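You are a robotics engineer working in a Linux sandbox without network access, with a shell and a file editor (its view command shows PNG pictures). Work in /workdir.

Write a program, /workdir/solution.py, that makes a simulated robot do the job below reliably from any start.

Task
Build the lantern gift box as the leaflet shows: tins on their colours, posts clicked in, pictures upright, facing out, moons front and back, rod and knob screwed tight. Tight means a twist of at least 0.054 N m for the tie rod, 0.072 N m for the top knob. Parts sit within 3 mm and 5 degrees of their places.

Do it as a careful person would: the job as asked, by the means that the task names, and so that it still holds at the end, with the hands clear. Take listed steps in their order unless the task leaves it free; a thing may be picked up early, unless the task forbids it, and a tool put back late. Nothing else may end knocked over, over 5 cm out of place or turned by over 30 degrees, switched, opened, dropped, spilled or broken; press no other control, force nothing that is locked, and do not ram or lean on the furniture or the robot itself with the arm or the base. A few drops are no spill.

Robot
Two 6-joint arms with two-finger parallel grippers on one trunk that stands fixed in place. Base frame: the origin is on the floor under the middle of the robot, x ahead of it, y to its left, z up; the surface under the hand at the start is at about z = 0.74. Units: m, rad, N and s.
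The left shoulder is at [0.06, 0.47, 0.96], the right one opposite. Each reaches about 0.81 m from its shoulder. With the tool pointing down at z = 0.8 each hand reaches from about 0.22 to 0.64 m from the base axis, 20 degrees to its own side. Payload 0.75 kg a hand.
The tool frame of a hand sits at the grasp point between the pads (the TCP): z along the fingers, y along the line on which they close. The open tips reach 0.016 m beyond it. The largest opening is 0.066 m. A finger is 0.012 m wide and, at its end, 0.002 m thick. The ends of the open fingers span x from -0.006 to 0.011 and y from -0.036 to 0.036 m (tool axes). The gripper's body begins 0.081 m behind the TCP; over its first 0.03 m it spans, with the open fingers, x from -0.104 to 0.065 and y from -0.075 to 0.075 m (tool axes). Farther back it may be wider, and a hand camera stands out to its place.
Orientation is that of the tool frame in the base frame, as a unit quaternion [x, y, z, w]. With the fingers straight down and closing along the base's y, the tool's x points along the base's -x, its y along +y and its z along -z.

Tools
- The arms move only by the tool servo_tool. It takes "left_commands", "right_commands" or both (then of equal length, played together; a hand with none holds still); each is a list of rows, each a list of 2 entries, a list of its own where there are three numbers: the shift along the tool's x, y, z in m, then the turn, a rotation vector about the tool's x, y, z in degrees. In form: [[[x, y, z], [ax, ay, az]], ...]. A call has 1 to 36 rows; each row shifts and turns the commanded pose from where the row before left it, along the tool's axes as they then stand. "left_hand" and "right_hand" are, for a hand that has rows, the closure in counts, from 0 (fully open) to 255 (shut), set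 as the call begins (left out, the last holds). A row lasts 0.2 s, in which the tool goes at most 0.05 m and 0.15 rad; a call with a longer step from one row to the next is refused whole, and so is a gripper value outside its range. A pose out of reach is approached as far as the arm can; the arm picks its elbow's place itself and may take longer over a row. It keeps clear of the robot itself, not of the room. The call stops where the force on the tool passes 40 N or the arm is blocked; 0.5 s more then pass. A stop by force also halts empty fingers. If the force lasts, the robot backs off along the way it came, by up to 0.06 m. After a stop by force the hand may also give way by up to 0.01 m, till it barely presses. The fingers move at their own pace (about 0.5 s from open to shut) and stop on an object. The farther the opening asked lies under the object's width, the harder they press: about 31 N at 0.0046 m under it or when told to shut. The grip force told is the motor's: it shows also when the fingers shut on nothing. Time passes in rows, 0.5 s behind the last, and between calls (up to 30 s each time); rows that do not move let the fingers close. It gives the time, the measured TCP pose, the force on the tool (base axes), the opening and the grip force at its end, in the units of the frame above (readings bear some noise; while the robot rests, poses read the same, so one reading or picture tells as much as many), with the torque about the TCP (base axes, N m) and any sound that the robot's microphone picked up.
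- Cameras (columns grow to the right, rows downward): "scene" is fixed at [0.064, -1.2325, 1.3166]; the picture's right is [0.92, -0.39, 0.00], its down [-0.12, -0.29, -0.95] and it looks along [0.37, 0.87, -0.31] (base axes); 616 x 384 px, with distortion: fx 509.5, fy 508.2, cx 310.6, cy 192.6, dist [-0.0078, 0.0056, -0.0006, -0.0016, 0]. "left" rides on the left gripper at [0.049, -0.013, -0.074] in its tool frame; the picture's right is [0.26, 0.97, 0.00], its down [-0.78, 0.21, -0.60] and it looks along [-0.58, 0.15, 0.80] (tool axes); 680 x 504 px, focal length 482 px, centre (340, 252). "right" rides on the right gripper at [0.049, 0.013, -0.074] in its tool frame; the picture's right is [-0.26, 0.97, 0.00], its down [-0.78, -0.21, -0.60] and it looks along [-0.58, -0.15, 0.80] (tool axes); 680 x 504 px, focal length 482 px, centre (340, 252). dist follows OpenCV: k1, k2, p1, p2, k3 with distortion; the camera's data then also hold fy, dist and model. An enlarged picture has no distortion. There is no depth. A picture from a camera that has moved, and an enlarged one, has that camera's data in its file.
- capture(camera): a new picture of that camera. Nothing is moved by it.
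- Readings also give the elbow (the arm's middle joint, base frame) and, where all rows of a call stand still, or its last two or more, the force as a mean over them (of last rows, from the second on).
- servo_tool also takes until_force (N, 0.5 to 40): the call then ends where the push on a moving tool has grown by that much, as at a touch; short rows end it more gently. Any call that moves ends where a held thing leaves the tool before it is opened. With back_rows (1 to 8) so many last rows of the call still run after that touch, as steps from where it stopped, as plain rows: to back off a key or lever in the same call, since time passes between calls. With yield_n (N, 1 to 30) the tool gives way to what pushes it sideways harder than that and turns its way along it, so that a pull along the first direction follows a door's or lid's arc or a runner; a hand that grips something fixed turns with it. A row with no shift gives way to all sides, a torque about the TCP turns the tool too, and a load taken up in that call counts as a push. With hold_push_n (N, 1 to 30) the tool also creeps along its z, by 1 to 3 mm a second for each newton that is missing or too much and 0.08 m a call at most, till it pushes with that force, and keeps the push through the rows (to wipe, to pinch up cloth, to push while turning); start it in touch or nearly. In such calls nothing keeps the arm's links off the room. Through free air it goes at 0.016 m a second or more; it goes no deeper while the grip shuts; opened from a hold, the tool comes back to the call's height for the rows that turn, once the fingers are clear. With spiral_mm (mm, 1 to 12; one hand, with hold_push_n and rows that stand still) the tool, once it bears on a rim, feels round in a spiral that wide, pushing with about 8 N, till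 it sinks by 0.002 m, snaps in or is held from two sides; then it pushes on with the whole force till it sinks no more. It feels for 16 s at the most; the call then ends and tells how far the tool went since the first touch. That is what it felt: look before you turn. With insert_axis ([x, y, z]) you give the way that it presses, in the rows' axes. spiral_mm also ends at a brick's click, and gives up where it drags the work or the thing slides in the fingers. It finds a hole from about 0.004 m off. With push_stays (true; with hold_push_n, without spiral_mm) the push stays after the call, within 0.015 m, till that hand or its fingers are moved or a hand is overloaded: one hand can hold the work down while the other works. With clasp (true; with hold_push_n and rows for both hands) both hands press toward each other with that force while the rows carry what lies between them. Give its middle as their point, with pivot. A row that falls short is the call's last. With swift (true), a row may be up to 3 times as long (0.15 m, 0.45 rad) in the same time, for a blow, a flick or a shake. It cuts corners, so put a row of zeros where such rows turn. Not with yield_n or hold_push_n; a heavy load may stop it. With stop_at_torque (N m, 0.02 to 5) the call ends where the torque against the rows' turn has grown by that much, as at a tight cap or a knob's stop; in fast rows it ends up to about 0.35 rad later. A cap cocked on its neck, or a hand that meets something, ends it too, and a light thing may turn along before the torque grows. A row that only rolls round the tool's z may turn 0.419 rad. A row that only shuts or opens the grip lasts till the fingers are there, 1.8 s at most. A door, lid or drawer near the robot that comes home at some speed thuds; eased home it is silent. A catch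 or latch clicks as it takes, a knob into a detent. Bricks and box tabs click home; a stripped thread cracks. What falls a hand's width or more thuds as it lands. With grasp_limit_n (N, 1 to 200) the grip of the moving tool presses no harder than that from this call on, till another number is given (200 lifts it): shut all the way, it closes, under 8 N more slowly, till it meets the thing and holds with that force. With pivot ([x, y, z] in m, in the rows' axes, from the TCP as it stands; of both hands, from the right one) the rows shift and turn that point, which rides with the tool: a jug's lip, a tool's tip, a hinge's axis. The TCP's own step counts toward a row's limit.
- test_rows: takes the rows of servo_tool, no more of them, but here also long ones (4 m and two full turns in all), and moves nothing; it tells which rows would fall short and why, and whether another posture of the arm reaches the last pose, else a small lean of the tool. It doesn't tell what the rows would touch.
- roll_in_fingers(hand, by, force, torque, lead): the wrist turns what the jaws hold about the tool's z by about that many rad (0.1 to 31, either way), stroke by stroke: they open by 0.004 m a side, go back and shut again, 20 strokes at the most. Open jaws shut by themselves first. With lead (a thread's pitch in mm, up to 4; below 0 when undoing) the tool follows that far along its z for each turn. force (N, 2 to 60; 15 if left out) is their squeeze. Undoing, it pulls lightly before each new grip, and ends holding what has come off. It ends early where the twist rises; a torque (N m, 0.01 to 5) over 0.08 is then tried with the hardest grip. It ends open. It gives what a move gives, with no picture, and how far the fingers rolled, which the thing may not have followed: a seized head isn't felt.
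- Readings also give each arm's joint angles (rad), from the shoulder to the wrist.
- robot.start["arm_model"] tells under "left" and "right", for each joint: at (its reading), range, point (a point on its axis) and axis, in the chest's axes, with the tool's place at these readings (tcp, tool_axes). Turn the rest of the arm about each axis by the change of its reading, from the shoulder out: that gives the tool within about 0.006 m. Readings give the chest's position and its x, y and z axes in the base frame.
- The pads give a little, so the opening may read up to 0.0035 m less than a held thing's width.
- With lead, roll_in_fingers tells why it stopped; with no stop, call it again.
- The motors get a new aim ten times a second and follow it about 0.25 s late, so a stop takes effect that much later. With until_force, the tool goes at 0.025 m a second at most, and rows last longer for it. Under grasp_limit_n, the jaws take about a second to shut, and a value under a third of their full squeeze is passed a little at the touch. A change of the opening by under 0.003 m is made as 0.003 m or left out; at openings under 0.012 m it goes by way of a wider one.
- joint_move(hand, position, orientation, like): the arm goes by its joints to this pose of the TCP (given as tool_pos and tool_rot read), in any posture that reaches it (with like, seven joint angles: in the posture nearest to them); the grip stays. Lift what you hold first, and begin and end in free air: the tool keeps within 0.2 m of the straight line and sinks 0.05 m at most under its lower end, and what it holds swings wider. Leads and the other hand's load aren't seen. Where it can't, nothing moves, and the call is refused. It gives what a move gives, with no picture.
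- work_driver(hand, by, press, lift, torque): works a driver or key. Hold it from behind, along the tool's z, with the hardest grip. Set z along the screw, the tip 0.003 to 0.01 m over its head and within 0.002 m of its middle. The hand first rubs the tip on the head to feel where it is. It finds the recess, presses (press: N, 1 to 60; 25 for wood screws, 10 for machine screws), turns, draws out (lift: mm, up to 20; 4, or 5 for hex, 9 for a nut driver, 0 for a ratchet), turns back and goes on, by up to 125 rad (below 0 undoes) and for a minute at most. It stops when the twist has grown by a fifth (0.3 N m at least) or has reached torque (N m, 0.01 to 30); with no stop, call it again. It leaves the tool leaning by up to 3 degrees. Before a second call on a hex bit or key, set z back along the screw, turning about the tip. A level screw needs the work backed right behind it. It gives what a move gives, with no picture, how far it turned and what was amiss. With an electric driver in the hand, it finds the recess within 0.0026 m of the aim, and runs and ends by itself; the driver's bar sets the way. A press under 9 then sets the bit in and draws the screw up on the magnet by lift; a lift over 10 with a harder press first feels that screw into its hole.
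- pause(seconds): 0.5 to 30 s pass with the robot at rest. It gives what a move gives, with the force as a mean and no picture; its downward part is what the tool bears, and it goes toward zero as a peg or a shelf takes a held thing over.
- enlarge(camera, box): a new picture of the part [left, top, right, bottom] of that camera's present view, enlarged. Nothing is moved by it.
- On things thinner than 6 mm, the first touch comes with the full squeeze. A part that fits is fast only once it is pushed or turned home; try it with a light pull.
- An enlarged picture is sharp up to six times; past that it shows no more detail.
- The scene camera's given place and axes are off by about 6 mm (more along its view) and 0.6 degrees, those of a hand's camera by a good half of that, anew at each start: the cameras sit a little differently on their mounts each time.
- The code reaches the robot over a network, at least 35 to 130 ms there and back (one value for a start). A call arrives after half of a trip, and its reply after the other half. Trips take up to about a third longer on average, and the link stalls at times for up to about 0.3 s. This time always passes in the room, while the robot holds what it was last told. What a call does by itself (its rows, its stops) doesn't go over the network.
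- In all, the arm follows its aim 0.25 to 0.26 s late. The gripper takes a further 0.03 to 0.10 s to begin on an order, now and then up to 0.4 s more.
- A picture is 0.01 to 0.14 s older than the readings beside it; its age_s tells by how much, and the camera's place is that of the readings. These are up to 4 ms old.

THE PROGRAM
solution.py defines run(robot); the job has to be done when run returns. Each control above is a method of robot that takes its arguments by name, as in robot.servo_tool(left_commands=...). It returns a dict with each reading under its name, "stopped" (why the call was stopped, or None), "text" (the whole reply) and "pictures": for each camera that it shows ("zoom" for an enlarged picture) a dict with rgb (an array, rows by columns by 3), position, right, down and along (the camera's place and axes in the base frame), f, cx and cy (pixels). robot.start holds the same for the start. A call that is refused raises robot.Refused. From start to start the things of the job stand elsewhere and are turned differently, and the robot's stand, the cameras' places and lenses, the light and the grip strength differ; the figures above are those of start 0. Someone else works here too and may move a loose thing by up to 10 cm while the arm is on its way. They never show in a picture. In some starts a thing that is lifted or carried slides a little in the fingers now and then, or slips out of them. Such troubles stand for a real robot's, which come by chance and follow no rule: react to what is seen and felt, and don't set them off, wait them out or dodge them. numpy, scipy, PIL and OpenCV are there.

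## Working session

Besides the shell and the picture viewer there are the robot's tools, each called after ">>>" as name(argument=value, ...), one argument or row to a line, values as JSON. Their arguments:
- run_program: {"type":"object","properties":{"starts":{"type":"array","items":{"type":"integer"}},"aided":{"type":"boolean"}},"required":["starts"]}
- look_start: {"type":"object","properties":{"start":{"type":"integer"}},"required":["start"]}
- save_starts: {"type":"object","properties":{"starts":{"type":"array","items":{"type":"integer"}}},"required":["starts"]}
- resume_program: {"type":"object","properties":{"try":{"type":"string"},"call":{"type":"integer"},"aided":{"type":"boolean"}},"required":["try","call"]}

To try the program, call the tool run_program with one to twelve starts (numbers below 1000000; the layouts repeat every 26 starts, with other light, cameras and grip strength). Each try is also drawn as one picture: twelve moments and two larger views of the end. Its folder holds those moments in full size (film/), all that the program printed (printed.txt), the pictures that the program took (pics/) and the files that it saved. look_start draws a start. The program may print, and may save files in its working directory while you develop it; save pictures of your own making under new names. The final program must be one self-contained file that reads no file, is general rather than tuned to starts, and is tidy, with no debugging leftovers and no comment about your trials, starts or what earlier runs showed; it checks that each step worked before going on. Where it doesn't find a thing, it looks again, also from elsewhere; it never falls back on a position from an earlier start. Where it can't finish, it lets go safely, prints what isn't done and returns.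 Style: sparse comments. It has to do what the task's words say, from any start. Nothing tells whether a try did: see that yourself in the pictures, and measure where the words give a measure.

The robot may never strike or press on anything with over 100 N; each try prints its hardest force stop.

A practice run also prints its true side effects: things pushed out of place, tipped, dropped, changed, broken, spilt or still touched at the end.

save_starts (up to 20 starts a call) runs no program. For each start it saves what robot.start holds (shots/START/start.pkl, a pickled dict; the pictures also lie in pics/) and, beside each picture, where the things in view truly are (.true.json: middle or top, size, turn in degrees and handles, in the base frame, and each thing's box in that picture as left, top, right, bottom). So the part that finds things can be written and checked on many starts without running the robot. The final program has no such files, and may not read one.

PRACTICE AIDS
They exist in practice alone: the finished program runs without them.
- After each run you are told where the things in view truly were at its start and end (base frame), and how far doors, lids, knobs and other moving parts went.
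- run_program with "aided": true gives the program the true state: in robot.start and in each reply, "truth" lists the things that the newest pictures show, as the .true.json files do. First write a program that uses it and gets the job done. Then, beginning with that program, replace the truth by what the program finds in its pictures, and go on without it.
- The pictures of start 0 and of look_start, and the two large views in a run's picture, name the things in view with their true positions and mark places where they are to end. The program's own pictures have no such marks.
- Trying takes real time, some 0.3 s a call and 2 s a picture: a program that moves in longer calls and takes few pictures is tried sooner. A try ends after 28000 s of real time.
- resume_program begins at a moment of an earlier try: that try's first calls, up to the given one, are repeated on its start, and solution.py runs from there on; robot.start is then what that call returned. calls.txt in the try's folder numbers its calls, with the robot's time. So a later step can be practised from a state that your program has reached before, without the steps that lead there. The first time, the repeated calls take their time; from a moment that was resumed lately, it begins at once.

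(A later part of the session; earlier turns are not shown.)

```bash
cd /workdir; sed -n 1,430p src/g_job.py
```

```text
# ---------------------------------------------------------------- the job

BENCH = np.array([0.28, 0.002])  # where both hands reach the box with their fingers upright
SPOTS = ((0.29, 0.22), (0.29, 0.28), (0.25, 0.25), (0.33, 0.25))  # free table beside it
CLEARINGS = ((0.31, 0.21), (0.31, 0.29), (0.31, 0.38), (0.46, -0.02), (0.44, -0.06))  # for fallen parts; both hands reach the last two


class Mouth:
    """Where a corner of a held part, its toe, enters a hole. Poses are mm and degrees from there, x toward the toe."""

    def __init__(self, arm, part, base, toe, depth, heading=None):
        self.arm, self.part, self.base = arm, part, base
        self.toe = level(*np.array(toe) * MM, np.arctan2(toe[1], toe[0]) if heading is None else heading)
        self.entry = shifted(part.goal, EZ * depth * MM) @ self.toe
        self.last, self.path = None, []

    @property
    def pose(self):
        return self.base.pose @ self.entry

    @property
    def state(self):
        return untwist(inv(self.pose) @ self.part.pose @ self.toe) / spread(1, 1)

    def tool(self, *x):
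        return self.pose @ twist(np.r_[x, np.zeros(6 - len(x))] * spread(1, 1)) @ inv(self.part.T @ self.toe)

    def shaft(self, start, end):
        return [self.tool(0, 0, z) for z in np.linspace(start, end, int(abs(end - start) / 50) + 2)]

    def hover(self, *x):
        self.arm.move(self.tool(*x), 0.005, still=2)
        self.arm.settle(self.tool(*x), self.pose[:3, 3], (1.2, 1.2, 2), 3)
        self.last = np.r_[self.state, 0, 0, 0]

    def push(self, *x, force=(0, 0, 0), wait=True, step=3.0):
        """Steers the toe toward a pose, with the arm's springs set to press it on with a force (N)."""
        x = np.r_[x, np.zeros(6 - len(x)), force]
        n = int(np.abs((x - self.last) * [1, 1, 1, 1, 1, 1, 3, 3, 1]).max() / step) + 1
        for y in np.linspace(self.last, x, n + 1)[1:]:
            strain = self.arm.strain(self.pose[:3, :3] @ y[6:], apply(self.pose, y[:3] * MM))
            self.path.append(self.arm.solve(self.tool(*y[:6])) + strain)
        self.last = x
        if wait:
            path, self.path = self.path, []
            if self.arm.follow(path, still=1, touching=True):
                self.last = np.r_[self.state, 0, 0, 0]
            note("      push", x[:6], x[6:], "->", self.state, self.arm.force)  #dbg
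        return self.state

    def wiggle(self, z, enough):
        """Pushes down, and to all sides in turn, till the toe has sunk far enough."""
        back = -3 * unit(self.push(0, 0, z, force=(0, 0, -1.5))[:2])
        for R in (np.eye(3), *quarters()[1:], 1.7 * np.eye(3)):
            if self.state[2] > enough:
                x, y = R[:2, :2] @ back
                self.push(x, y, z, force=(0.2 * x, 0.2 * y, -1.5))
        return self.state[2] <= enough

    def glide(self, depths):
        """Lets the part down in stages, as long as it runs freely."""
        for z in depths:
            sag = self.arm.sag
            stopped = self.arm.move(self.tool(0, 0, z), 0.006)
            note("      slide", self.state, self.arm.force)  #dbg
            if stopped or self.state[2] > z + 6:
                self.arm.sag = self.arm.sag if stopped else sag
                self.arm.ease()
                return

    def withdraw(self, height):
        self.arm.ease()
        self.arm.lift((height - min(self.state[2], 0)) * MM, step=0.004, still=3)


def way_through(*stops):
    return [blend(a, b, s) for a, b in zip(stops, stops[1:])
            for s in np.linspace(0, 1, int(norm(untwist(inv(a) @ b) * [1, 1, 1, 0, 0, 0.15]) / 0.012) + 2)[1:]]


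class Job(Kit):
    def reach_for(self, arms, body, holds, poses, tilts=(10, 20, 30, 36, 44)):
        """Goes over the best of the holds (cost, the fingertips' place, width) to drag a body by from the first pose through the rest."""
        grips = []
        for arm, (cost, hold, width), tilt, most in itertools.product(arms, holds, tilts, (0.97, 0.99)):
            R = hold[:3, :3] @ aim(0, tilt * DEG)
            G = frame(hold[:3, 3] - R @ FINGERTIP, R)
            path = arm.sweep([shifted(poses[0], EZ * 0.04) @ G] + [shifted(T @ G, EZ * 0.002) for T in poses], 0.0, most)
            share = (len(path) - 2) / (len(poses) - 1)
            if arm.load is None and share > 0.3 and self.gap(arm, path[1], [body, *arm.mate.bodies], width + 0.02) > 0.002:
                cost += tilt + 20 * np.abs(path)[:, 3].max() + 100 * arms.index(arm) + (share < 1) * (150 - 100 * share) + 1000 * (most > 0.97)
                grips.append((cost, arm, G, width, path))
        if not grips:
            raise NoGrip(f"the {body.name} is out of reach")
        _, arm, G, width, path = min(grips, key=lambda g: g[0])
        note("   hold", arm.side, G[:3, 3] / MM, G[:3, 2], len(path) - 1, len(poses))  #dbg
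        self.rest(arm.mate)
        arm.grip(width + 0.025)
        self.travel(arm, path[0])
        return arm, G, width, path

    def slide(self, arms, body, holds, poses):
        """Pinches a body and drags it over the table through these poses."""
        start = body.T
        arm, G, width, path = self.reach_for(arms, body, holds, [start] + poses)
        self.confirm(arm, body)
        arm.settle(shifted(start @ G, EZ * 0.026), within=(2, 2, 3))
        arm.move(start @ G, 0.005)
        arm.settle(start @ G, within=(2, 2, 1.5))
        arm.grip(0.0)
        note("pinch", arm.opening, arm.force)  #dbg
        if abs(arm.opening - width) > 0.008:
            raise Missing(body, "isn't between the fingers")
        self.calibration.forget(body)
        try:
            arm.drag(path[2:])
        finally:
            T = arm.pose @ inv(G)
            body.T = level(*T[:2, 3], start[2, 3], yaw_of(T))
        arm.ease()
        arm.grip(width + 0.02)
        arm.lift(0.05)
        arm.grip(0.066)

    def way_to_bench(self):
        """Poses of the base on its way along the rack to the bench."""
        base, start = self.base, self.base.T
        square_on = yaw_of(start) - wrap(yaw_of(start) - yaw_of(self.rack.T), np.pi / 2)
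        end = level(*BENCH, TABLE + FEET, yaw_of(start) - wrap(yaw_of(start), np.pi / 2))
        x = apply(inv(self.rack.T), start[:3, 3])[0]
        skin = base.shape.skin[base.shape.skin[:, 2] > 0.01]

        def lane(y):
            return [level(*apply(self.rack.T, (at, y, 0))[:2], TABLE + FEET, square_on) for at in (x - 0.02, min(x - 0.03, -0.225))]

        def risk(poses):
            room = [min(b.shape.gap(apply(inv(b.pose) @ T, skin), 0.03) for b in self.things if not b.rides_on(base)) for T in poses]
            return np.sum(np.exp(-np.array(room) / 0.005) + 0.01)
        return min([way_through(start, end)] + [way_through(start, *lane(y), end) for y in np.arange(-0.24, -0.3, -0.01)], key=risk)

    def place_base(self, within=0.007):
        """Slides the base to the bench, by a wall of its wells or by something on it, and measures it there."""
        base, turns = self.base, [frame(R=R) for R in quarters()]
        for attempt in range(4):
            if norm(base.place[:2] - BENCH) < (0.007 if attempt else within) and abs(wrap(yaw_of(base.T), np.pi / 2)) < 7 * DEG:
                return
            holds = [(3 * side, A @ frame(np.array([side * WELL, 0, DECK - 9]) * MM), 0.017) for A in turns for side in (-1, 1)]
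            holds += [(60, A @ frame(np.array([-WELL, side * 67.4, DECK - 9]) * MM), 0.037) for A in turns for side in (-1, 1)]
            holds += [(40 * (1 + (part.name == "tin")), part.T @ frame(EZ * (part.shape.skin[:, 2].max() - 0.02)) @ A, part.width)
                      for part in self.family(base, ("base", "panel")) for A in turns]
            try:
                self.slide(self.arms[::-1], base, holds, self.way_to_bench())
            except NoGrip:
                self.slide(self.arms[::-1], base, holds, way_through(base.T, shifted(base.T, -0.09 * self.rack.T[:3, 0])))
            for arm in (self.right, self.left):
                if arm.load is None:
                    self.rest(arm.mate)
                    looks = [((-70 * arm.sign,), 0.28, (15,)), ((-130 * arm.sign, -120 * arm.sign), 0.28, (10,))]
                    self.calibrate(arm, base, self.family(base, ["panel"]), EZ * DECK * MM, looks, 1)
            note("   bench", base.place / MM, yaw_of(base.T) / DEG)  #dbg

    def slide_rack(self, goal):
        """Slides the rack by the web between two of its empty holes."""
        webs = [(-y / 5, frame(np.array([TIN_SLOTS[0][0], y, RACK_TOP - 7]) * MM), 0.025) for y in (-68, 0, 68)]
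        self.slide([self.left], self.rack, webs, way_through(self.rack.T, goal))
        self.relocate(self.rack)
        note("   rack at", self.rack.place / MM, yaw_of(self.rack.T) / DEG, "for", goal[:2, 3] / MM, yaw_of(goal) / DEG)  #dbg

    def bring_rack(self, panel, grips):
        """Draws the rack nearer and turns it a little, if the panel is beyond the arm's reach."""
        rack, arm = self.rack, self.left

        def stretch(T, panel):
            return min(arm.chain.stretch(shifted(T @ panel.slot @ G, EZ * 0.03)) for G in grips)
        for attempt in range(3):
            if panel.parent is not rack or stretch(rack.T, panel) < 0.972:
                return
            self.rack_home = rack.T if self.rack_home is None else self.rack_home
            shifts = sorted(itertools.product(range(0, -120, -5), range(0, 100, 5)), key=norm)
            goals = (level(*rack.place[:2] + np.array(shift) * MM, TABLE, 15 * DEG) for shift in shifts)
            goal = next((T for T in goals if all(stretch(T, other) < 0.95 for other in self.panels if other.parent is rack)
                         and self.base.shape.gap(apply(inv(self.base.T) @ T, rack.shape.skin), 0.03) > 0.02), None)
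            if goal is None:
                raise Trouble("the panels are out of reach")
            self.slide_rack(goal)

    def return_rack(self):
        for attempt in range(3):
            if self.rack_home is None or norm(untwist(inv(self.rack_home) @ self.rack.T) / spread(20, 12)) < 1:
                return
            self.slide_rack(self.rack_home)

    def grasp(self, arm, part, G, opening, axial=False, slack=0.004):
        T = part.pose @ G
        back = (-T[:3, 2] if axial else EZ) * (apply(part.pose, part.shape.skin)[:, 2].max() - T[2, 3] + 0.026)
        arm.grip(opening)
        self.travel(arm, arm.solve(shifted(T, back), np.zeros(6)))
        self.confirm(arm, part)
        T = part.pose @ G
        arm.settle(shifted(T, back), within=(1.5, 1.5, 6), tries=3)
        arm.move(T, 0.01, still=2)
        arm.settle(T, within=(1.5, 1.5, 3), tries=3)
        before = arm.pose  #dbg
        arm.grip(0.0)
        note("   gripped", arm.opening / MM, untwist(inv(before) @ arm.pose) / spread(1, 1))  #dbg
        if not 0.4 * part.width < arm.opening < part.width + slack:
            raise Missing(part, "isn't between the fingers")

    @staticmethod
    def shut_on(arm, pose, G):
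        """The pose in the hand of a part that stood so, once the fingers have centred it."""
        return twist(untwist(inv(arm.pose) @ pose @ G) * [1, 0, 1, 0, 1, 0]) @ inv(G)

    def take(self, arm, part, options, opening, lifts, release=None, axial=False):
        """Picks a part up by the best of the options; gives the grip and the place that go with it."""
        G, place = self.choose(arm, part, options, opening, lifts, release)
        self.grasp(arm, part, G, opening, axial)
        part.origin, stocked = part.pose, part.parent is self.rack
        part.parent, part.T, arm.load = arm.hand, self.shut_on(arm, part.origin, G), part
        arm.lift(lifts[0])
        if not stocked:
            self.back_off(arm)
        return G, place

    def hold(self, arm, part, options, opening, lifts, release=None):
        """Gets a part into the hand, with a grip that serves to build it in."""
        if arm.load is None or part.grip is None:
            if part.slot is not None:
                self.stand(part)
            part.grip, place = self.take(arm, part, options, opening, lifts, release, part.pose[2, 2] < 0.95)
            part.goal = inv(self.base.pose) @ place
        elif self.has_slid(part):
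            self.regrip(arm, part)

    def stand(self, part):
        """Sees to it that a part stands free and upright."""
        for arm in self.arms:
            if arm.load is part:
                self.put_down(arm, part, part.origin)
        for attempt in range(4):
            if part.pose[2, 2] > 0.95:
                if part.parent is None:
                    part.T = part.T @ level(0, 0, 0, wrap(yaw_of(part.T), np.pi / 2) - yaw_of(part.T))
                return
            try:
                self.turn_up(self.left, part)
            except NoGrip:
                self.turn_up(self.right, part)
        raise Trouble(f"the {part.name} won't stand")

    def turn_up(self, arm, part):
        """Takes a lying part with the hand tilted one way, and stands it on the table with the hand tilted the other.

        Where there is no room for that, it is laid down where there is.
        """
        radius, length, opening = part.width / 2, part.shape.skin[:, 2].max(), part.width + 0.02
        roll = turn_about(part.T[:3, 2], part.T[:3, 0], 0.05 * rot(EZ * (arm.heading(part.place) + 4 * self.stray) * DEG)[:, 0] - EZ)
        part.T = part.T @ level(0, 0, 0, roll - wrap(roll, np.pi / 2) * (part.name == "post"))

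        def grip(share, tilt, roll, side=0.0):
            R = aim(0, tilt * DEG, roll * DEG)
            dip = 0.01 * R[0, 2] + 0.005 * abs(R[0, 0])
            pad = EZ * share * length - EX * max(0, dip - radius + 0.001)
            return level(0, 0, 0, side * DEG) @ frame(pad - R @ (FINGERTIP - EZ * 0.01), R)

        def room(numbers):
            q = arm.chain.solve(shifted(part.T, EZ * 0.006) @ grip(*numbers), 0.0, 0.98)
            return -1 if q is None else self.gap(arm, q, arm.mate.bodies, opening, 0.006)
        plain = list(itertools.product((0.3, 0.5, 0.7, 0.85), (10, 25, 38, 48, 58, 70, 90, 110, 130), (0, 180), [0]))
        odd = self.dice.uniform((0.12, 10, 0, -35), (0.88, 150, 2, 35), (1200, 4)) * (1, 1, 1, part.name != "post")
        odd[:, 2] = odd[:, 2] // 1 * 180
        grips = [(300 * abs(x[0] - 0.55) * length + 0.3 * abs(x[1] - 55) + abs(x[3]), grip(*x)) for x in plain + sorted(odd, key=room)[-16:]]
        places = []
        for spot, yaw in itertools.product(CLEARINGS if arm is self.left else CLEARINGS[-2:], range(0, 360, 30)):
            standing = level(*spot, TABLE, yaw * DEG)
            lying = standing @ frame(EZ * radius, rot(EY * np.pi / 2)) @ frame(-EZ * length / 2)
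            ease = max(self.ease_of(self.left, [shifted(lying, EZ * 0.006) @ grip(0.5, 53, roll)], [part], opening) for roll in (0, 180))
            places += [(cost + 10 * self.whim(), T) for cost, T in ((0, standing), (300 - 20 * ease, lying))
                       if cost < 400 and self.room_for(part, T, 0.03) > 0.02]
        options = [(a + b, G, T) for a, G in grips for b, T in places if (T @ G)[2, 2] < -0.3]
        part.grip = None
        self.put_down(arm, part, self.take(arm, part, options, opening, (0.05, 0.04))[1])

    def has_slid(self, part):
        change = untwist(part.T @ part.grip)
        return norm(change[:3]) > 0.011 or norm(change[3:]) > {"rod": 2.5, "knob": 6}.get(part.name, 9) * DEG

    def mind(self, arm, part, floor=0.0):
        if self.watch(arm, part, floor) < 0.35:
            raise Trouble(f"the {part.name} doesn't show in the fingers")
        if self.has_slid(part):
            raise Trouble(f"the {part.name} has slid in the fingers")

    def regrip(self, arm, part, stance=np.eye(4)):
        """Stands the part on the table, where the loosened fingers keep it upright while they go over to its grip."""
        held, G, opening = stance @ inv(part.T), stance @ part.grip, part.width + 0.011
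        spots = [level(x, y, TABLE, yaw * DEG) for x, y in SPOTS for yaw in range(-180, 180, 30)] if arm is self.left else [part.origin]
        spot = max(spots, key=lambda S: self.ease_of(arm, [shifted(S, EZ * 0.035) @ held] + [S @ blend(held, G, s) for s in (0, 0.5, 1)], opening=opening)
                   + self.room_for(part, S @ stance, 0.02) / MM + self.whim())
        note("   spot", spot[:3, 3], yaw_of(spot) / DEG)  #dbg
        self.travel(arm, arm.solve(shifted(spot, EZ * 0.035) @ held, np.zeros(6)))
        arm.grip(0.0, 10)
        arm.move(shifted(spot, -EZ * 0.001) @ held, 0.005, still=2)
        stood = part.pose @ inv(stance)
        note("   stood", untwist(inv(spot) @ stood) / spread(1, 1), arm.force)  #dbg
        spot = level(*stood[:2, 3], spot[2, 3], yaw_of(stood))
        arm.ease()
        if part.name in ("post", "rod"):
            arm.grip(0.0, 4)
        else:
            arm.grip(opening)
        arm.move(spot @ G, 0.01, still=2)
        arm.settle(spot @ G, within=(1.5, 1.5, 2), tries=3)
        part.T = self.shut_on(arm, spot, G) @ stance
        arm.grip(0.0)
        arm.lift(0.03)

    def put_down(self, arm, part, place):
        T = shifted(place, EZ * -0.001) @ inv(part.T)
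        self.travel(arm, arm.solve(shifted(T, EZ * 0.035), np.zeros(6)))
        arm.settle(shifted(T, EZ * 0.025), T[:3, 3], tries=2)
        for height in (0.005, 0.0, 0.0):
            if arm.move(shifted(T, EZ * height), 0.004, still=2) or arm.force[2] > 10:
                break
        note("   put", (arm.pose - T)[:3, 3] / MM, arm.force)  #dbg
        arm.ease()
        part.parent, part.T, arm.load = None, place, None
        arm.grip(part.width + 0.025)
        arm.lift(0.05)

    def release(self, arm, part, opening, lift):
        T = arm.pose
        arm.ease()
        arm.load = None
        part.parent, part.T = self.base, part.goal
        arm.grip(opening)
        arm.lift(lift, T)
        if not self.seated(arm.mate, part):
            raise Missing(part, "isn't in its place")

    def observe(self, arm, points, poses, stay=True, rolls=(0,)):
        """Puts the other hand's camera where it sees the points and stays out of the way of these poses, also with the hand rolled."""
        closing = np.arctan2(poses[0][1, 1], poses[0][0, 1]) / DEG
        azimuths = sorted(range(20, 170, 10), key=lambda a: abs(wrap(arm.sign * a - closing, 180)) + 0.6 * abs(a - 90))
        ghosts = [body for T in poses for roll in rolls for body in arm.ghost(arm.solve(T, np.zeros(6)) + np.eye(6)[5] * roll * DEG)]
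        if arm.mate.opening < 0.05:
            arm.mate.grip(0.066)
        waiting = arm.q
        self.travel(arm.mate, self.viewpoint(arm.mate, points, arm.sign * np.array(azimuths), (0.27, 0.32, 0.38), (15, 25, 5),
                                             (arm.load,), ghosts, stay and not self.stray), still=4)
        if np.abs(arm.q - waiting).max() > 0.05:
            self.travel(arm, waiting, make_way=False)

    def ease_of(self, arm, poses, ignore=(), opening=None):
        """Room and comfort of the arm at these poses; higher is better."""
        joints = [arm.chain.solve(T, 0.0, 0.98) for T in poses]
        if any(q is None for q in joints):
            return -np.inf
        return min(self.gap(arm, q, [*ignore, *arm.mate.bodies], opening, 0.01, False) / MM
                   - abs(q[3]) - 3 * arm.chain.stretch(T) - 4 * max(0, 0.7 - q[4]) - 20 * max(0, abs(q[5]) - 2.4) for q, T in zip(joints, poses))

    def lead_in(self, arm, part, depth, toes, lean, dip):
        """Dips a leaning part's lowest corner into its hole, draws it against the wall, and rights it there."""
        mouth = max((Mouth(arm, part, self.base, toe, depth) for toe in toes),
                    key=lambda m: self.ease_of(arm, [m.tool(-4.5, 0, 32, 0, lean), m.tool(0, 0, 0, 0, lean)], [self.base])
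                    + self.whim())
        note("   lean toward", mouth.pose[:3, 0])  #dbg
        hole = apply(self.base.pose @ part.goal, EZ * depth * MM)
        points = [hole + EZ * z + 0.008 * np.array([a, b, 0]) for a, b in CORNERS for z in (0.002, 0.025, 0.05)]
        self.travel(arm, arm.solve(mouth.tool(-4.5, 0, 32, 0, lean), np.zeros(6)))
        self.observe(arm, points, [mouth.tool(5, 0, -3, 0, lean), arm.pose, *mouth.shaft(-depth, 66)])
        aside = 0.0
        for attempt in range(4):
            self.mind(arm, part)
            mouth.hover(-4.5, 0, 5, 0, lean)
            mouth.push(-4.5, 0, -dip, 0, lean)
            mouth.push(0, 0, -dip - 0.5, 0, lean, wait=False)
            for push in (1.2, 2.2, 3.2):
                if mouth.push(0, 0, -dip - 0.5, 0, lean, force=(push, 0, -1.5))[0] > -1.5:
                    break
            if norm(mouth.state[:2]) < 7:
                mouth.push(0, 0, -dip - 1, 0, 0.7 * lean, force=(1.5, 0, -3.5), wait=False)
                mouth.push(0, aside, -dip - 2, force=(1.5, 0, -3.5), wait=False)
                for sway in ((0, -2), (2, 0), (-2, 0), (0, 2), (0, -3.5)):
                    state = mouth.push(0, aside, -8, *sway, force=(0.8, 0, -3))
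                    if norm(state[:2]) > 10:
                        break
                    if state[2] < -5:
                        return mouth
                    aside = np.clip(aside - 0.25 * state[1], -4, 4)
            mouth.withdraw(20)
        raise Trouble(f"the {part.name} doesn't go in")

    def place_tin(self, i):
        arm, tin = self.left, self.tins[i]
        if tin.parent is self.base:
            return
        grips = [(tilt - 2 * depth, frame(EZ * (TIN_HEIGHT - depth) * MM, aim(heading * DEG, tilt * DEG)))
                 for heading in (-60, -30, 0, 30) for tilt in (5, 15, 25) for depth in (12, 22)]
        places = [self.base.pose @ level(*self.wells[i], k * np.pi / 4) for k in range(8)]
        self.hold(arm, tin, [(*grip, place) for grip in grips for place in places], 0.056, (0.04, 0.1), 0.05)
        mouth = self.lead_in(arm, tin, WELL_DEPTH, [rot(EZ * k * np.pi / 4) @ (20, 0, 0) for k in range(8)], 10, 4)
        mouth.push(0, 0, -WELL_DEPTH, force=(0, 0, -2))
        self.watch(arm, tin)
        note("   seen", mouth.state)  #dbg
        if norm(mouth.state[:2]) > 3.5 or mouth.state[2] > 3 - WELL_DEPTH:
            raise Trouble("a tin doesn't sink into its well")
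        self.release(arm, tin, 0.05, 0.06)

    def place_post(self, i):
        arm, post = self.left, self.posts[i]
        if post.parent is not self.base:
            sockets = [np.array(corner) * MM for corner in square(SOCKET, DECK - TENON)]
            socket = max((p for p in sockets if all(norm(other.T[:3, 3] - p) > 0.01 for other in self.posts[:i])),
                         key=lambda p: apply(self.base.pose, p) @ [0.2, 1, 0])
            grips = [(tilt + h / 3, frame(EZ * h * MM, aim(heading * DEG, tilt * DEG)))
                     for heading in (-90, 0, 90) for tilt in (0, 5, 12, 20, 28) for h in (90, 110, 125)]
            places = [self.base.pose @ level(*socket, k * np.pi / 2) for k in range(4)]
            self.hold(arm, post, [(*grip, place) for grip in grips for place in places], 0.034, (0.045, 0.08))
            mouth = self.lead_in(arm, post, TENON, square(5.9, 0), 15, 2.4)
            arm.snapped = False
            for force in (8, 13, 18, 23, 28):
                if mouth.push(0, 0, -TENON, force=(0, 0, -force))[2] < -TENON - 4 or arm.snapped:
                    break
            note("   snapped", arm.snapped, force, mouth.state)  #dbg
            post.fast = arm.snapped
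            if not post.fast:
                self.watch(arm, post)
                if norm(mouth.state[:2]) > 3 or mouth.state[2] > -7:
                    raise Trouble("a post doesn't sink into its socket")
```

```bash
cd /workdir; sed -n 430,860p src/g_job.py; cat src/h_run.py
```

```text
                    raise Trouble("a post doesn't sink into its socket")
            self.release(arm, post, 0.034, 0.17 - post.grip[2, 3])
        if not post.fast:
            self.press_home(arm, post)

    def press_home(self, arm, post):
        """Presses on a post's top with the shut fingers till it clicks."""
        top, R = apply(post.pose, EZ * POST_HEIGHT * MM), (post.pose @ post.grip)[:3, :3]
        T = frame(top - R @ FINGERTIP, R)
        self.travel(arm, arm.solve(shifted(T, EZ * 0.02), np.zeros(6)))
        arm.grip(0.0)
        arm.settle(shifted(T, EZ * 0.008), top + EZ * 0.008, (1, 1, 3), 4)
        arm.snapped = False
        arm.follow(arm.line(T, 0.003), touching=True)
        for force in (8, 14, 20, 26, 32):
            if arm.snapped or arm.follow([arm.solve(T) + arm.strain(-force * EZ, top)], touching=True):
                break
        note("   pressed", arm.snapped, force, arm.force, untwist(inv(T) @ arm.pose) / spread(1, 1))  #dbg
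        arm.ease()
        arm.lift(0.025)
        post.fast = arm.snapped
        if not post.fast:
            raise Trouble("a post doesn't click")

    def seek(self, mouth):
        """Rubs a held nut over the end of its screw till it drops on."""
        arm, part = mouth.arm, mouth.part
        for attempt in range(6):
            self.mind(arm, part)
            mouth.hover(0, 0, 3)
            mouth.push(0, 0, 0, wait=False)
            depth = mouth.push(0, 0, -0.5, force=(0, 0, -2))[2]
            for n, x in enumerate((0, 0.8, 1.6, 0, -0.8, -1.6)):
                if depth > -1.3:
                    depth = mouth.push(x, 2.5 * (-1) ** n, -1, force=(0, 0.7 * (-1) ** n, -2), step=1.5)[2]
            mouth.push(0, 0, -2.5, force=(0, 0, -5 if depth < -1.3 else -2))
            self.mind(arm, part, 0.007)
            note("   seen", mouth.state)  #dbg
            if -6 < mouth.state[2] < -1.8 and norm(mouth.state[:2]) < 2.5:
                part.parent, part.T, arm.load = self.base, part.goal, None
                return
            mouth.withdraw(8)
        raise Trouble(f"the {part.name} doesn't find its thread")

    def screw(self, arm, part, free_run, tight, squeeze=200):
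        """Screws a part down; near its seat in short strokes, since slipping fingers soon wander off it."""
        height, twists = (part.pose @ part.grip)[2, 3] + 0.006, []

        def centre(within):
            T = frame((*self.base.place[:2], height), aim(yaw_of(arm.pose @ frame(R=aim(0).T))))
            if norm(arm.settle(T, within=(within, within, 4), tries=3)) > 0.005:
                arm.settle(T, within=(within, within, 4))
        while len(twists) < 32:
            turn, before = min(2.7 - arm.wound, max(0.45, free_run - part.turned)), arm.wound
            if turn > 0.5:
                if arm.roll(turn, turn / (2 * np.pi) * MM, 0.2, stop_at_torque=0.04):
                    free_run = min(free_run, part.turned + 6)
                else:
                    part.drags.append(arm.torque[2])
            else:
                arm.roll(turn, 0.0, 0.06)
                twists.append(arm.torque[2] - np.median(part.drags or [0.1]))
            part.turned += arm.wound - before
            note("   turned", round(part.turned, 2), arm.torque[2], arm.opening, np.array(twists[-1:]))  #dbg
            arm.grip(part.width + 0.02)
            if len(twists) > 3 and np.mean(twists[-4:]) > 0.8 * tight and sorted(twists)[-2] > 1.3 * tight:
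                break
            if arm.wound > 2.1:
                centre(3)
                arm.roll(-2.7 - arm.wound)
            centre(1.3)
            arm.grip(0.0, squeeze)
            if arm.opening < 0.4 * part.width:
                raise Missing(part, "isn't between the fingers")
            arm.follow([arm.q + arm.strain(-4 * EZ, arm.pose[:3, 3])], touching=True, still=0)
        else:
            arm.grip(part.width + 0.02)
            if np.mean(twists[-12:]) < 0.7 * tight:
                raise Trouble(f"the {part.name} doesn't get tight")
        part.fast = True
        arm.lift(part.shape.skin[:, 2].max() + 0.025 - part.grip[2, 3])
        if not self.seated(arm.mate, part):
            raise Missing(part, "isn't in its place")

    def place_rod(self):
        arm, rod = self.left, self.rod
        if rod.fast:
            return
        if rod.parent is self.base:
            self.grasp(arm, rod, rod.grip, 0.034)
        else:
            square_on, foot = wrap(yaw_of(self.base.T), np.pi / 2), apply(self.base.pose, EZ * DECK * MM)
            options = [(h / 3, frame(EZ * h * MM, aim(heading * DEG)), level(*foot, square_on - heading * DEG))
                       for heading in range(-180, 180, 15) for h in (162, 175, 190)]
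            self.hold(arm, rod, options, 0.034, (0.035, 0.08))
            mouth = Mouth(arm, rod, self.base, (0, 0, 0), STUD, square_on - yaw_of(self.base.pose @ rod.goal))
            self.travel(arm, arm.solve(mouth.tool(0, 0, 75), np.zeros(6)))
            self.observe(arm, [mouth.pose[:3, 3] + np.array(p) * MM for z in (2, 20, 40) for p in square(4, z)], mouth.shaft(-8, 70), rolls=range(0, 360, 45))
            self.mind(arm, rod)
            mouth.hover(0, 0, 14)
            self.seek(mouth)
        self.screw(arm, rod, 35, 0.054)

    @staticmethod
    def edge_grip(offset, tilt, depth):
        """On a panel's top edge, the hand tilted in the panel's plane."""
        return frame(np.array([0, offset, PANEL_HEIGHT - depth]) * MM, aim(-np.pi / 2, tilt * DEG))

    def find_grooves(self, mouth, tip):
        """One low corner of the panel finds its groove first, then the other."""
        mouth.hover(-2, 0, 4, 0, tip)
        mouth.push(-2, 0, 0, 0, tip, wait=False)
        if not any(mouth.push(-2, y, -2, 0, tip, force=(0, 0.25 * y, -2), step=1.5)[2] < -2.5 for y in (0, 2.5, -2.5)):
            return False
        if not any(mouth.push(0.5, y, -7, 0, tip, force=(1.2, 0.2 * y, -1.5), step=1.5)[0] > -2 for y in (0, 2.5, -2.5)):
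            return False
        for yaw in (0, 1.5, -1.5, 2.5, -2.5):
            state = mouth.push(0.5, 0, -9, 0, 0.5, yaw, force=(1.0, 0, -2), step=1.0)
            if state[2] + 2.1 * state[4] < -3:
                break
        self.watch(mouth.arm, mouth.part)
        x, y, z, _, tip, yaw = mouth.state
        note("   seen", mouth.state)  #dbg
        return (max(z, z + 2.1 * tip) < -2 and max(abs(x), abs(y), abs(y - 2.1 * yaw)) < 5
                and mouth.push(0, 0, -18, force=(0, 0, -1.5), step=5)[2] < -13)

    def slot_panel(self, arm, panel):
        depth, tip = POST_HEIGHT - TENON, 3.0
        mouth = max((Mouth(arm, panel, self.base, (0, y, 0), depth) for y in (-60.4, 60.4)),
                    key=lambda m: self.ease_of(arm, [m.tool(-2, 0, 24, 0, tip)]))
        self.travel(arm, arm.solve(mouth.tool(-2, 0, 24, 0, tip), np.zeros(6)))
        points = [apply(mouth.pose, np.array([x, y, z]) * MM) for x in (5, -10, -110, -126) for y in (-4, 4) for z in (2, 40)]
        self.observe(arm, points, mouth.shaft(10, -depth), False)
        for attempt in range(4):
            self.mind(arm, panel)
            if self.find_grooves(mouth, tip):
                break
            mouth.withdraw(12)
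        else:
            raise Trouble("a panel doesn't find its grooves")
        mouth.glide((-35, -55, -75, -95, -112, 5 - depth))
        self.watch(arm, panel)
        note("   seen", mouth.state)  #dbg
        if mouth.state[2] > 10 - depth or norm(mouth.state[:2]) > 8:
            raise Trouble("a panel sticks in its grooves")
        self.release(arm, panel, 0.03, 0.05)

    @property
    def stop(self):
        """On the table, in the middle of the base's left side, x outward."""
        return level(*self.base.place[:2], TABLE, np.pi / 2 + wrap(yaw_of(self.base.T), np.pi / 2)) @ frame(EX * 0.085)

    def wipe(self, panel, holds, *stops):
        """Draws the open fingertips through these poses, lightly pressed down; gives the pose that they got to."""
        arm, G, _, path = self.reach_for(self.arms, panel, holds, [stops[0]] + way_through(*stops), (0, 10, 20, 30))
        arm.wipe(path[1:])
        return arm.chain.pose(path[-1]) @ inv(G)

    def way_to_stop(self, panel, shift=0.0):
        """The room for steering a flat panel, by one of its edges, square against the base; and its poses on that way."""
        stop, ways = self.stop, []
        x, y, _ = apply(inv(stop), panel.middle + shift)
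        with_fingers = np.array(ring(PANEL_HALF / MM, 8) + square(36, 8, 50)) * MM
        for yaw in turn_about(EZ, stop[:3, 0], panel.T[:3, 2]) % (np.pi / 2) - np.array([0, np.pi / 2]):
            pivot = frame(EY * np.sign(yaw) * np.clip((x - PANEL_HALF) / (abs(np.sin(yaw)) + 1e-6), 0, 0.16))
            arc = [level(x, y, 0.002, yaw) @ pivot @ level(0, 0, 0, -s * yaw) @ inv(pivot) for s in np.linspace(0, 1, 5)]
            poses = [stop @ T for T in arc + [level(PANEL_HALF, arc[-1][1, 3], 0.002)]]
            room = min(self.rack.shape.gap(apply(inv(self.rack.T) @ T, with_fingers), 0.02) for T in poses)
            room = min(room, 0.04 - abs(arc[-1][1, 3]), x - PANEL_HALF + 0.015 - 0.11 * abs(np.sin(yaw)), apply(poses[0], 0.076 * EX)[0] - 0.235)
            ways.append((room - 0.003 * abs(yaw), yaw, poses))
        return max(ways, key=lambda way: way[0])

    def drag_panel(self, panel):
        """Presses the fingertips on a fallen panel and draws it to the free table beside the base."""
        up = panel.T[:3, 0] * np.sign(panel.T[2, 0])
        point = panel.middle + 0.0015 * up + (up[2] < 0.9) * 0.035 * unit(up * up[2] - EZ)
        shifts = [np.r_[spot - panel.middle[:2], 0] for spot in itertools.product(np.arange(0.25, 0.34, 0.01), np.arange(0.17, 0.36, 0.02))]
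        shift = max(shifts, key=lambda shift: self.way_to_stop(panel, shift)[0] - 0.04 * norm(shift) + self.whim() * MM)
        swept = np.vstack([apply(panel.T, panel.shape.skin) + s * shift + 0.015 * EZ for s in np.linspace(0.2, 1, 9)])
        if self.base.shape.gap(apply(inv(self.base.T), swept), 0.01) < -0.008:
            raise Missing(panel, "is hemmed in")
        holds = [(0, level(0, 0, 0, heading * DEG), 0.02) for heading in range(0, 360, 30)]
        panel.T = self.wipe(panel, holds, frame(point), frame(point + shift + 0.005 * unit(shift))) @ frame(-point) @ panel.T

    def push_panel(self, panel, yaw, poses):
        holds = [(0, level(PANEL_HALF + 0.005, np.clip(-0.05 * yaw, -0.016, 0.016), 0, heading), 0.04) for heading in (0, np.pi)]
        try:
            self.wipe(panel, holds, poses[0] @ frame(0.01 * EX), *poses, *[poses[-1] @ frame(x * EX) for x in (-0.008, 0.015)])
        except NoGrip:
            return False
        panel.T = poses[-1] @ inv(poses[0]) @ panel.T
        self.relocate(self.base)
        return True

    def tip_up(self, arm, panel):
        """Tips a panel up about the edge that bears on the base, till the opposite one is between the fingers.

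        A corner of the outer fingertip lifts that edge by friction, while the hand rocks to get the other corner under it.
        """
        opening, slope = 0.03, 65
        x, y, _ = apply(inv(self.stop), panel.middle)
        hinge = self.stop @ frame(EY * y)
        lying = np.rint(hinge[:3, :3].T @ panel.T[:3, :3])
        length = 2 * PANEL_HALF + 0.0036 * (2 * abs(lying[0, 2]) - 1)

        def tool(side, radius, rise, yaw=0.0, roll=0.0):
            R = rot(EZ * yaw * DEG) @ rot(EX * roll * DEG) @ rot(EY * (90 - slope) * DEG) @ aim(-side * np.pi / 2)
            return hinge @ frame((length + radius) * rot(-EY * rise * DEG)[:, 0] - R @ (FINGERTIP + EY * side * opening / 2), R)
        ways = []
        for side, rock in itertools.product((1, -1), (1, -1)):
            stops = [shifted(tool(side, radius, rise, rock * yaw, rock * roll), EZ * 0.003) for radius, rise, yaw, roll in (
                (x + 0.009 - length / 2, 0, 8, 0), (-0.011, 0, 8, 0), (-0.013, 5, 8, 10), (-0.013, 11, 8, 30), (-0.013, 17, -16, 30),
                (-0.013, 35, -8, 15), (-0.014, slope - 10, 0, 0))]
            poses = [stops[0]] + [blend(a, b, s / n) for a, b, n in zip(stops, stops[1:], (5, 2, 3, 3, 5, 5)) for s in range(1, n + 1)]
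            path = arm.sweep(poses, 0.0, 0.98)
            if len(path) == len(poses):
                room = min(self.gap(arm, q + arm.chain.strain(q, 10 * EZ), [panel], opening, 0.02, False) + 0.02 * (n < 11) for n, q in enumerate(path))
                note("      way", side, rock, room / MM, np.array(path).min(0), np.array(path).max(0))  #dbg
                ways.append((room - 0.002 * side * lying[2, 0] - 0.003 * np.abs(np.diff(path, axis=0)).sum(), side, path))
        if not ways:
            raise Trouble("the panel is out of reach")
        _, side, path = max(ways, key=lambda way: way[0])
        arm.grip(opening)
        self.travel(arm, arm.solve(shifted(arm.chain.pose(path[0]), EZ * 0.04), path[0]))
        arm.touch(path[0])
        path = [q + arm.q - path[0] for q in path]
        self.calibration.forget(self.base)
        arm.follow([q + arm.strain(-1.5 * EZ) for q in path[1:6]], touching=True)
        note("      tip0", apply(inv(hinge) @ arm.pose, FINGERTIP + EY * side * opening / 2) / MM, arm.force)  #dbg
        arm.follow(path[6:], touching=True, pace=0.5)
        arm.grip(0.0)
        note("   gripped", arm.opening / MM)  #dbg
        if arm.opening < 0.4 * panel.width:
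            raise Missing(panel, "isn't between the fingers")
        panel.origin = hinge @ frame(0.0015 * EX, rot(-EY * slope * DEG)) @ frame(EX * length / 2, lying) @ frame(-panel.shape.core)
        G = inv(panel.origin) @ tool(side, -0.014, slope) @ frame(EY * side * opening / 2)
        panel.parent, panel.T, arm.load = arm.hand, self.shut_on(arm, panel.origin, G), panel
        arm.move(shifted(arm.pose, 0.02 * (hinge[:3, 0] + EZ)), 0.005)

    def pick_up_panel(self, arm, panel):
        for attempt in range(7):
            (room, yaw, poses), (x, y, z) = self.way_to_stop(panel), apply(inv(self.stop), panel.middle)
            if z < 0.006 and abs(x - PANEL_HALF) < 0.012 and abs(y) < 0.045 and abs(yaw) < 6 * DEG:
                return self.tip_up(arm, panel)
            if not (z < 0.006 and room > 0.001 and self.push_panel(panel, yaw, poses)):
                self.drag_panel(panel)
            self.find_loose(panel)
        raise Trouble("a fallen panel can't be picked up")

    def right_panel(self, arm, panel, side):
        """Stands a held panel on one edge after the other, the fingers going from corner to corner, till its foot is down."""
        core, wrist = frame(panel.shape.core), turn_about(EX, EZ, -panel.T[2, :3])
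        for k in range(int(abs(wrist) / (np.pi / 2) + 0.38), 0, -1):
            up = np.sign(wrist) * k * np.pi / 2
            panel.grip = core @ frame(R=rot(EX * up * (1 - 0.5 / k))) @ side @ frame(EZ * 0.064, aim(-np.pi / 2))
            self.regrip(arm, panel, frame(EZ * (PANEL_HALF + 0.0018 * (-1) ** k), rot(-EX * up)) @ inv(core))
            panel.grip = None

    def place_panel(self, i):
        arm, panel = self.left, self.panels[i]
        if panel.parent is self.base:
            return
        if arm.load is None:
            sides = [frame(R=R) @ frame(np.array([-SOCKET, 0, DECK]) * MM) for R in quarters()]
            sides = [T for T in sides if (abs(T[:3, 0] @ self.front) > 0.5) == (panel in self.moons)
                     and not any(other.parent is self.base and np.allclose(other.T, T) for other in self.panels)]
            panel.goal = min(sides, key=lambda T: apply(self.base.pose @ T, (0, 0, 0)) @ [-1, 1, 0])
            panel.grip = None
            options = [((offset == 0) * 5 - depth, self.edge_grip(offset, tilt, depth), None) for offset in (0, 20, 40) for tilt in (25, 35, 45) for depth in (9, 16)]
            self.bring_rack(panel, [G for _, G, _ in options])
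            if panel.parent is None:
                core = frame(panel.shape.core)
                turns = [core @ frame(R=rot(EX * k * np.pi / 2) @ R) @ inv(core) for k in range(4) for R in quarters()[::2]]
                options = [(cost + 5 * (A[0, 0] < 0), A @ G, None) for A in turns if (panel.T @ A)[2, 2] > 0.6 for cost, G, _ in options]
            try:
                self.take(arm, panel, options, 0.04, (0.028, 0), axial=True)
            except NoGrip:
                if panel.parent is self.rack:
                    raise
                self.pick_up_panel(arm, panel)
        side = level(0, 0, 0, np.pi * (panel.T[1, 0] < 0))
        self.right_panel(arm, panel, side)
        place = self.base.pose @ panel.goal

        def ease(G):
            return self.ease_of(arm, [shifted(place @ G, EZ * h) for h in (0.003, 0.157)], [panel], 0.012)
        if panel.grip is None or ease(panel.grip) == -np.inf:
            grips = [(depth, side @ self.edge_grip(offset, tilt, depth))
                     for offset in (-15, 0, 15) for tilt in (-35, -25, 25, 35, 45, 52) for depth in (9, 16)]
            panel.grip = max(grips, key=lambda g: 0.25 * g[0] + ease(g[1]))[1]
        note("   side", place[:3, 3], panel.grip[:3, 3] / MM, panel.grip[:3, 2])  #dbg
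        if self.has_slid(panel):
            self.regrip(arm, panel)
        self.slot_panel(arm, panel)

    def pinch_eaves(self, arm, roof, half, eave):
        """Takes a tipped or upturned roof by its rim; as it lifts off, it swings in line with the fingers."""
        pad, down, options = frame(FINGERTIP - EZ * 0.006), -np.sign(roof.T[2, 2]), []
        for A, B, y, skew, lean in itertools.product(quarters(), quarters()[::2], (-0.6, 0, 0.6), (-45, -20, 0, 20, 45), (0, 15, 28, 40)):
            R = A @ rot(EZ * skew * DEG) @ rot(EY * down * lean * DEG) @ np.c_[-EY, EZ, -EX] @ B
            G = frame(A @ (half - 6, y * half, eave + 2.5) * MM, R) @ inv(pad)
            options.append((2 * lean + abs(skew) / 4 + 20 * abs(y) + 10 * self.whim(), G, None))
        G, _ = self.choose(arm, roof, options, 0.04, (0.06, 0))
        roof.grip, roof.width = None, 0.003
        self.grasp(arm, roof, G, 0.04, True, 0.018)
        roof.origin = roof.T
        roof.parent, roof.T, arm.load = arm.hand, pad @ frame(R=swing(G[2, :3], np.sign(G[2, 1]) * EY)) @ inv(G @ pad), roof
        arm.lift(0.08)
        self.back_off(arm)

    def lay_roof(self, arm, roof):
        """Sets the far rim of a pinched roof on the table, the right way up, and lets the near one slide off the fingers."""
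        ways = []
        for (x, y), heading, tilt in itertools.product(itertools.product((0.3, 0.33), (0.27, 0.33, 0.4)), range(0, 360, 20), (45, 58)):
            R = aim(heading * DEG, tilt * DEG) @ rot(EZ * np.pi / 2)
            R = R @ rot(EZ * np.pi * ((R @ roof.T[:3, 2])[2] < 0))
            P = apply(frame(R=R) @ roof.T, roof.shape.skin)
            T = frame(np.array([x, arm.sign * y, TABLE + 0.004]) - np.r_[P[:, :2].mean(0), P[:, 2].min()], R)
            poses = [shifted(T, EZ * 0.04), T, T @ frame(-EZ * 0.04)]
            ways.append((self.ease_of(arm, poses, opening=0.03) + self.room_for(roof, T @ roof.T, 0.02) / MM + 0.2 * tilt + self.whim(), poses))
        above, down, away = max(ways, key=lambda way: way[0])[1]
        note("   lay", max(w[0] for w in ways), down[:3, 3], down[:3, 2])  #dbg
        self.travel(arm, arm.solve(above, np.zeros(6)))
        arm.move(down, 0.005, still=2)
        roof.attach(None)
        arm.load = None
        arm.grip(0.03)
        arm.move(away, 0.005)
        arm.lift(0.05)
        arm.grip(0.066)
        self.find_roofs([roof])

    def place_roof(self, roof, size, rest):
        """Threads a roof over the rod, down to what it rests on, so many mm above the deck."""
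        depth, (half, _, eave, collar, foot, _) = ROD_HEIGHT - rest, size
        if roof.parent is self.base:
            return
        if roof.origin is None or roof not in self.things:
            self.find_roofs([roof])
        arm = self.hand_at(roof.place)
        if arm.load is None and roof.T[2, 2] < 0.8:
            self.pinch_eaves(arm, roof, half, eave)
        if arm.load is roof and roof.grip is None:
            self.lay_roof(arm, roof)
        roof.width = 2 * collar * MM
        goal, opening, turns = frame(EZ * (DECK + rest - eave) * MM), roof.width + 0.02, [frame(R=R) for R in quarters()]
        options = [(tilt, A @ frame(EZ * (foot + 17) * MM, aim(0, tilt * DEG)), self.base.pose @ goal @ B)
                   for A in turns for B in turns for tilt in range(5, 35, 5)]
        self.hold(arm, roof, options, opening, (0.06, (depth + 25) * MM))
        mouth = Mouth(arm, roof, self.base, (0, 0, eave), depth, 0.0)
        self.travel(arm, arm.solve(mouth.tool(0, 0, eave + 16), np.zeros(6)))
        points = [self.base.place + np.array(p) * MM for z in (DECK + 70, DECK + 135, DECK + ROD_HEIGHT + 20) for p in square(80, z)]
        self.observe(arm, points, mouth.shaft(20, -depth), False)
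        for attempt in range(4):
            self.mind(arm, roof)
            mouth.hover(0, 0, 4)
            if mouth.wiggle(-6, -3.5) and mouth.wiggle(-26, -21.5):
                break
            mouth.withdraw(10)
        else:
            raise Trouble(f"the {roof.name} doesn't go over the rod")
        rim = eave - depth
        mouth.glide(np.linspace(-26, rim + 6, int(depth / 20) + 1)[1:])
        for attempt in range(3):
            self.watch(arm, roof)
            if mouth.state[2] > rim + 16:
                raise Trouble(f"the {roof.name} sticks on the rod")
            mouth.last = np.r_[mouth.state, 0, 0, 0]
            if any(mouth.push(0, 0, rim - 3, 0, 0, yaw, force=(0, 0, -1.5), step=1.5)[2] < rim - 2 for yaw in (0, 1, -1, 2, -2, 3, -3)):
                mouth.push(0, 0, -depth, force=(0, 0, -3))
            self.watch(arm, roof)
            note("   seen", mouth.state)  #dbg
            if mouth.state[2] < 2.5 - depth:
                break
            arm.ease()
            arm.lift(0.005, step=0.004, still=2)
        else:
            raise Trouble(f"the {roof.name} doesn't settle")
        self.release(arm, roof, opening, (depth - foot + 30) * MM)

    def stand_knob(self, arm):
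        """Takes the lying knob with the hand tilted one way, and stands it on the table with the hand tilted the other."""
        knob = self.knob
        middle, axis = apply(knob.T, KNOB_MIDDLE), knob.T[:3, 2]
        side = unit(np.cross(EZ, axis))
        R = np.c_[np.cross(side, axis), side, axis]
        knob.T = frame(middle - R @ KNOB_MIDDLE, R)

        def grip(tilt, roll):
            R = aim(0, tilt * DEG, roll)
            return frame(KNOB_MIDDLE - 0.009 * R[:, 2], R)
        spots = [level(0.31, arm.sign * y, TABLE, yaw * DEG) for y in (0.27, 0.35) for yaw in range(0, 360, 30)]
        options = [(0, G, spot) for G in (grip(52, 0), grip(40, np.pi)) for spot in spots]
        lying = [level(0.35, arm.sign * 0.3, TABLE + 0.0144, arm.sign * yaw * DEG) @ frame(R=rot(EY * np.pi / 2)) @ frame(-KNOB_MIDDLE)
                 for yaw in (45, 0, -60, -120)]
        options += [(110 + tilt, grip(tilt, roll), place) for tilt in (90, 125) for roll in (0, np.pi) for place in lying]
        knob.grip = None
        self.put_down(arm, knob, self.take(arm, knob, options, 0.056, (0.05, 0.04))[1])

    def place_knob(self):
        knob = self.knob
        if knob.fast:
            return
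        if knob not in self.things:
            self.find_knob()
        arm = self.hand_at(knob.place)
        if knob.parent is self.base:
            self.grasp(arm, knob, knob.grip, 0.056)
        else:
            if arm.load is not None and knob.grip is None:
                self.put_down(arm, knob, knob.origin)
            for attempt in range(4):
                if arm.load is None and knob.T[2, 2] < 0.9:
                    self.stand_knob(arm)
                    if not self.study_knob(apply(knob.T, KNOB_MIDDLE)):
                        raise Missing(knob)
            if arm.load is None:
                if knob.T[2, 2] < 0.9:
                    raise Trouble("the knob won't stand")
                knob.T = frame(apply(knob.T, KNOB_MIDDLE) - KNOB_MIDDLE)
            square_on, foot = wrap(yaw_of(self.base.T), np.pi / 2), apply(self.base.pose, EZ * (DECK + KNOB_SEAT) * MM)
            options = [(0, frame(EZ * 0.028, aim(heading * DEG)), level(*foot, square_on - heading * DEG)) for heading in range(-180, 180, 15)]
            self.hold(arm, knob, options, 0.056, (0.04, 0.025))
            mouth = Mouth(arm, knob, self.base, (0, 0, 0), ROD_HEIGHT - KNOB_SEAT, square_on - yaw_of(self.base.pose @ knob.goal))
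            self.travel(arm, arm.solve(mouth.tool(0, 0, 16), np.zeros(6)))
            self.observe(arm, [mouth.pose[:3, 3] + np.array(p) * MM for z in (-30, -5, 20) for p in square(16, z)], mouth.shaft(-8, 25), False, range(0, 360, 45))
            self.seek(mouth)
        self.screw(arm, knob, 39, 0.072, 14)
class Lantern(Job):
    done = 0

    def steps(self):
        step = functools.partial
        return [("finding the rack", self.survey_rack), ("finding the base", self.survey_base),
                ("finding the roofs", step(self.find_roofs, self.roofs)), ("the base", self.place_base),
                *[(f"the {colour} tin", step(self.place_tin, i)) for i, colour in enumerate(COLOURS)],
                *[(f"post {i + 1}", step(self.place_post, i)) for i in range(4)],
                ("the tie rod", self.place_rod),
                *[(f"panel {n + 1}", step(self.place_panel, i)) for n, i in enumerate((1, 0, 3, 2))],
                ("the large roof", step(self.place_roof, self.roofs[0], LARGE_ROOF, 130)),
                ("the small roof", step(self.place_roof, self.roofs[1], SMALL_ROOF, 174)),
                ("the top knob", self.place_knob), ("putting the rack back", self.return_rack)]

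    def recover(self):
        """Gets the hands clear and finds what has gone astray."""
        for arm in self.arms:
            arm.ease()
            if arm.load is None and arm.opening < 0.05:
                arm.grip(arm.opening + 0.016)
            self.back_off(arm)
        while self.astray:
            body = self.astray[-1]
            if body in (self.base, self.rack):
                self.relocate(body)
            else:
                self.find_part(body)
            self.astray.remove(body)

    def persist(self, step):
        """Tries a step till it works, looking from other places each time; gives the last trouble if it never does."""
        self.stray, self.astray, last = 0.0, [], None
        for attempt in range(10):
            try:
                if attempt:
                    self.stray = self.dice.uniform(-18, 18) if attempt > 1 else 0.0
                    self.recover()
                if self.done > 3 and attempt < 6 and self.roofs[0].parent is not self.base:
                    self.place_base(0.018)
                step()
                return None
            except Exception as trouble:
                last = trouble
                note("RETRY", trouble if isinstance(trouble, Trouble) else "CRASH " + repr(trouble), [f"{f.name}:{f.lineno}" for f in __import__("traceback").extract_tb(trouble.__traceback__)][1:])  #dbg
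                if isinstance(trouble, Missing) and trouble.body not in self.astray:
                    self.astray.append(trouble.body)
        return last

    def let_go(self, arm):
        """Puts what the hand holds back where it came from, and clears the hand."""
        self.astray = []
        self.recover()
        if arm.load is not None:
            part = arm.load
            self.put_down(arm, part, part.origin)
            self.recover()
        self.rest(arm)

    def build(self):
        steps = self.steps()
        while self.done < len(steps):
            note("STEP", self.done, steps[self.done][0])  #dbg
            trouble = self.persist(steps[self.done][1])
            if trouble:
                print(f"Stopped because {trouble}. Not done: {', '.join(name for name, _ in steps[self.done:])}.")
                break
            self.done += 1
            save(self, f"step{self.done}")  #dbg
        for arm in self.arms:
            try:
                self.let_go(arm)
            except Exception as trouble:
                print(f"The {arm.side} hand isn't parked because {trouble}.")


def run(robot):
    Lantern(robot).build()
```

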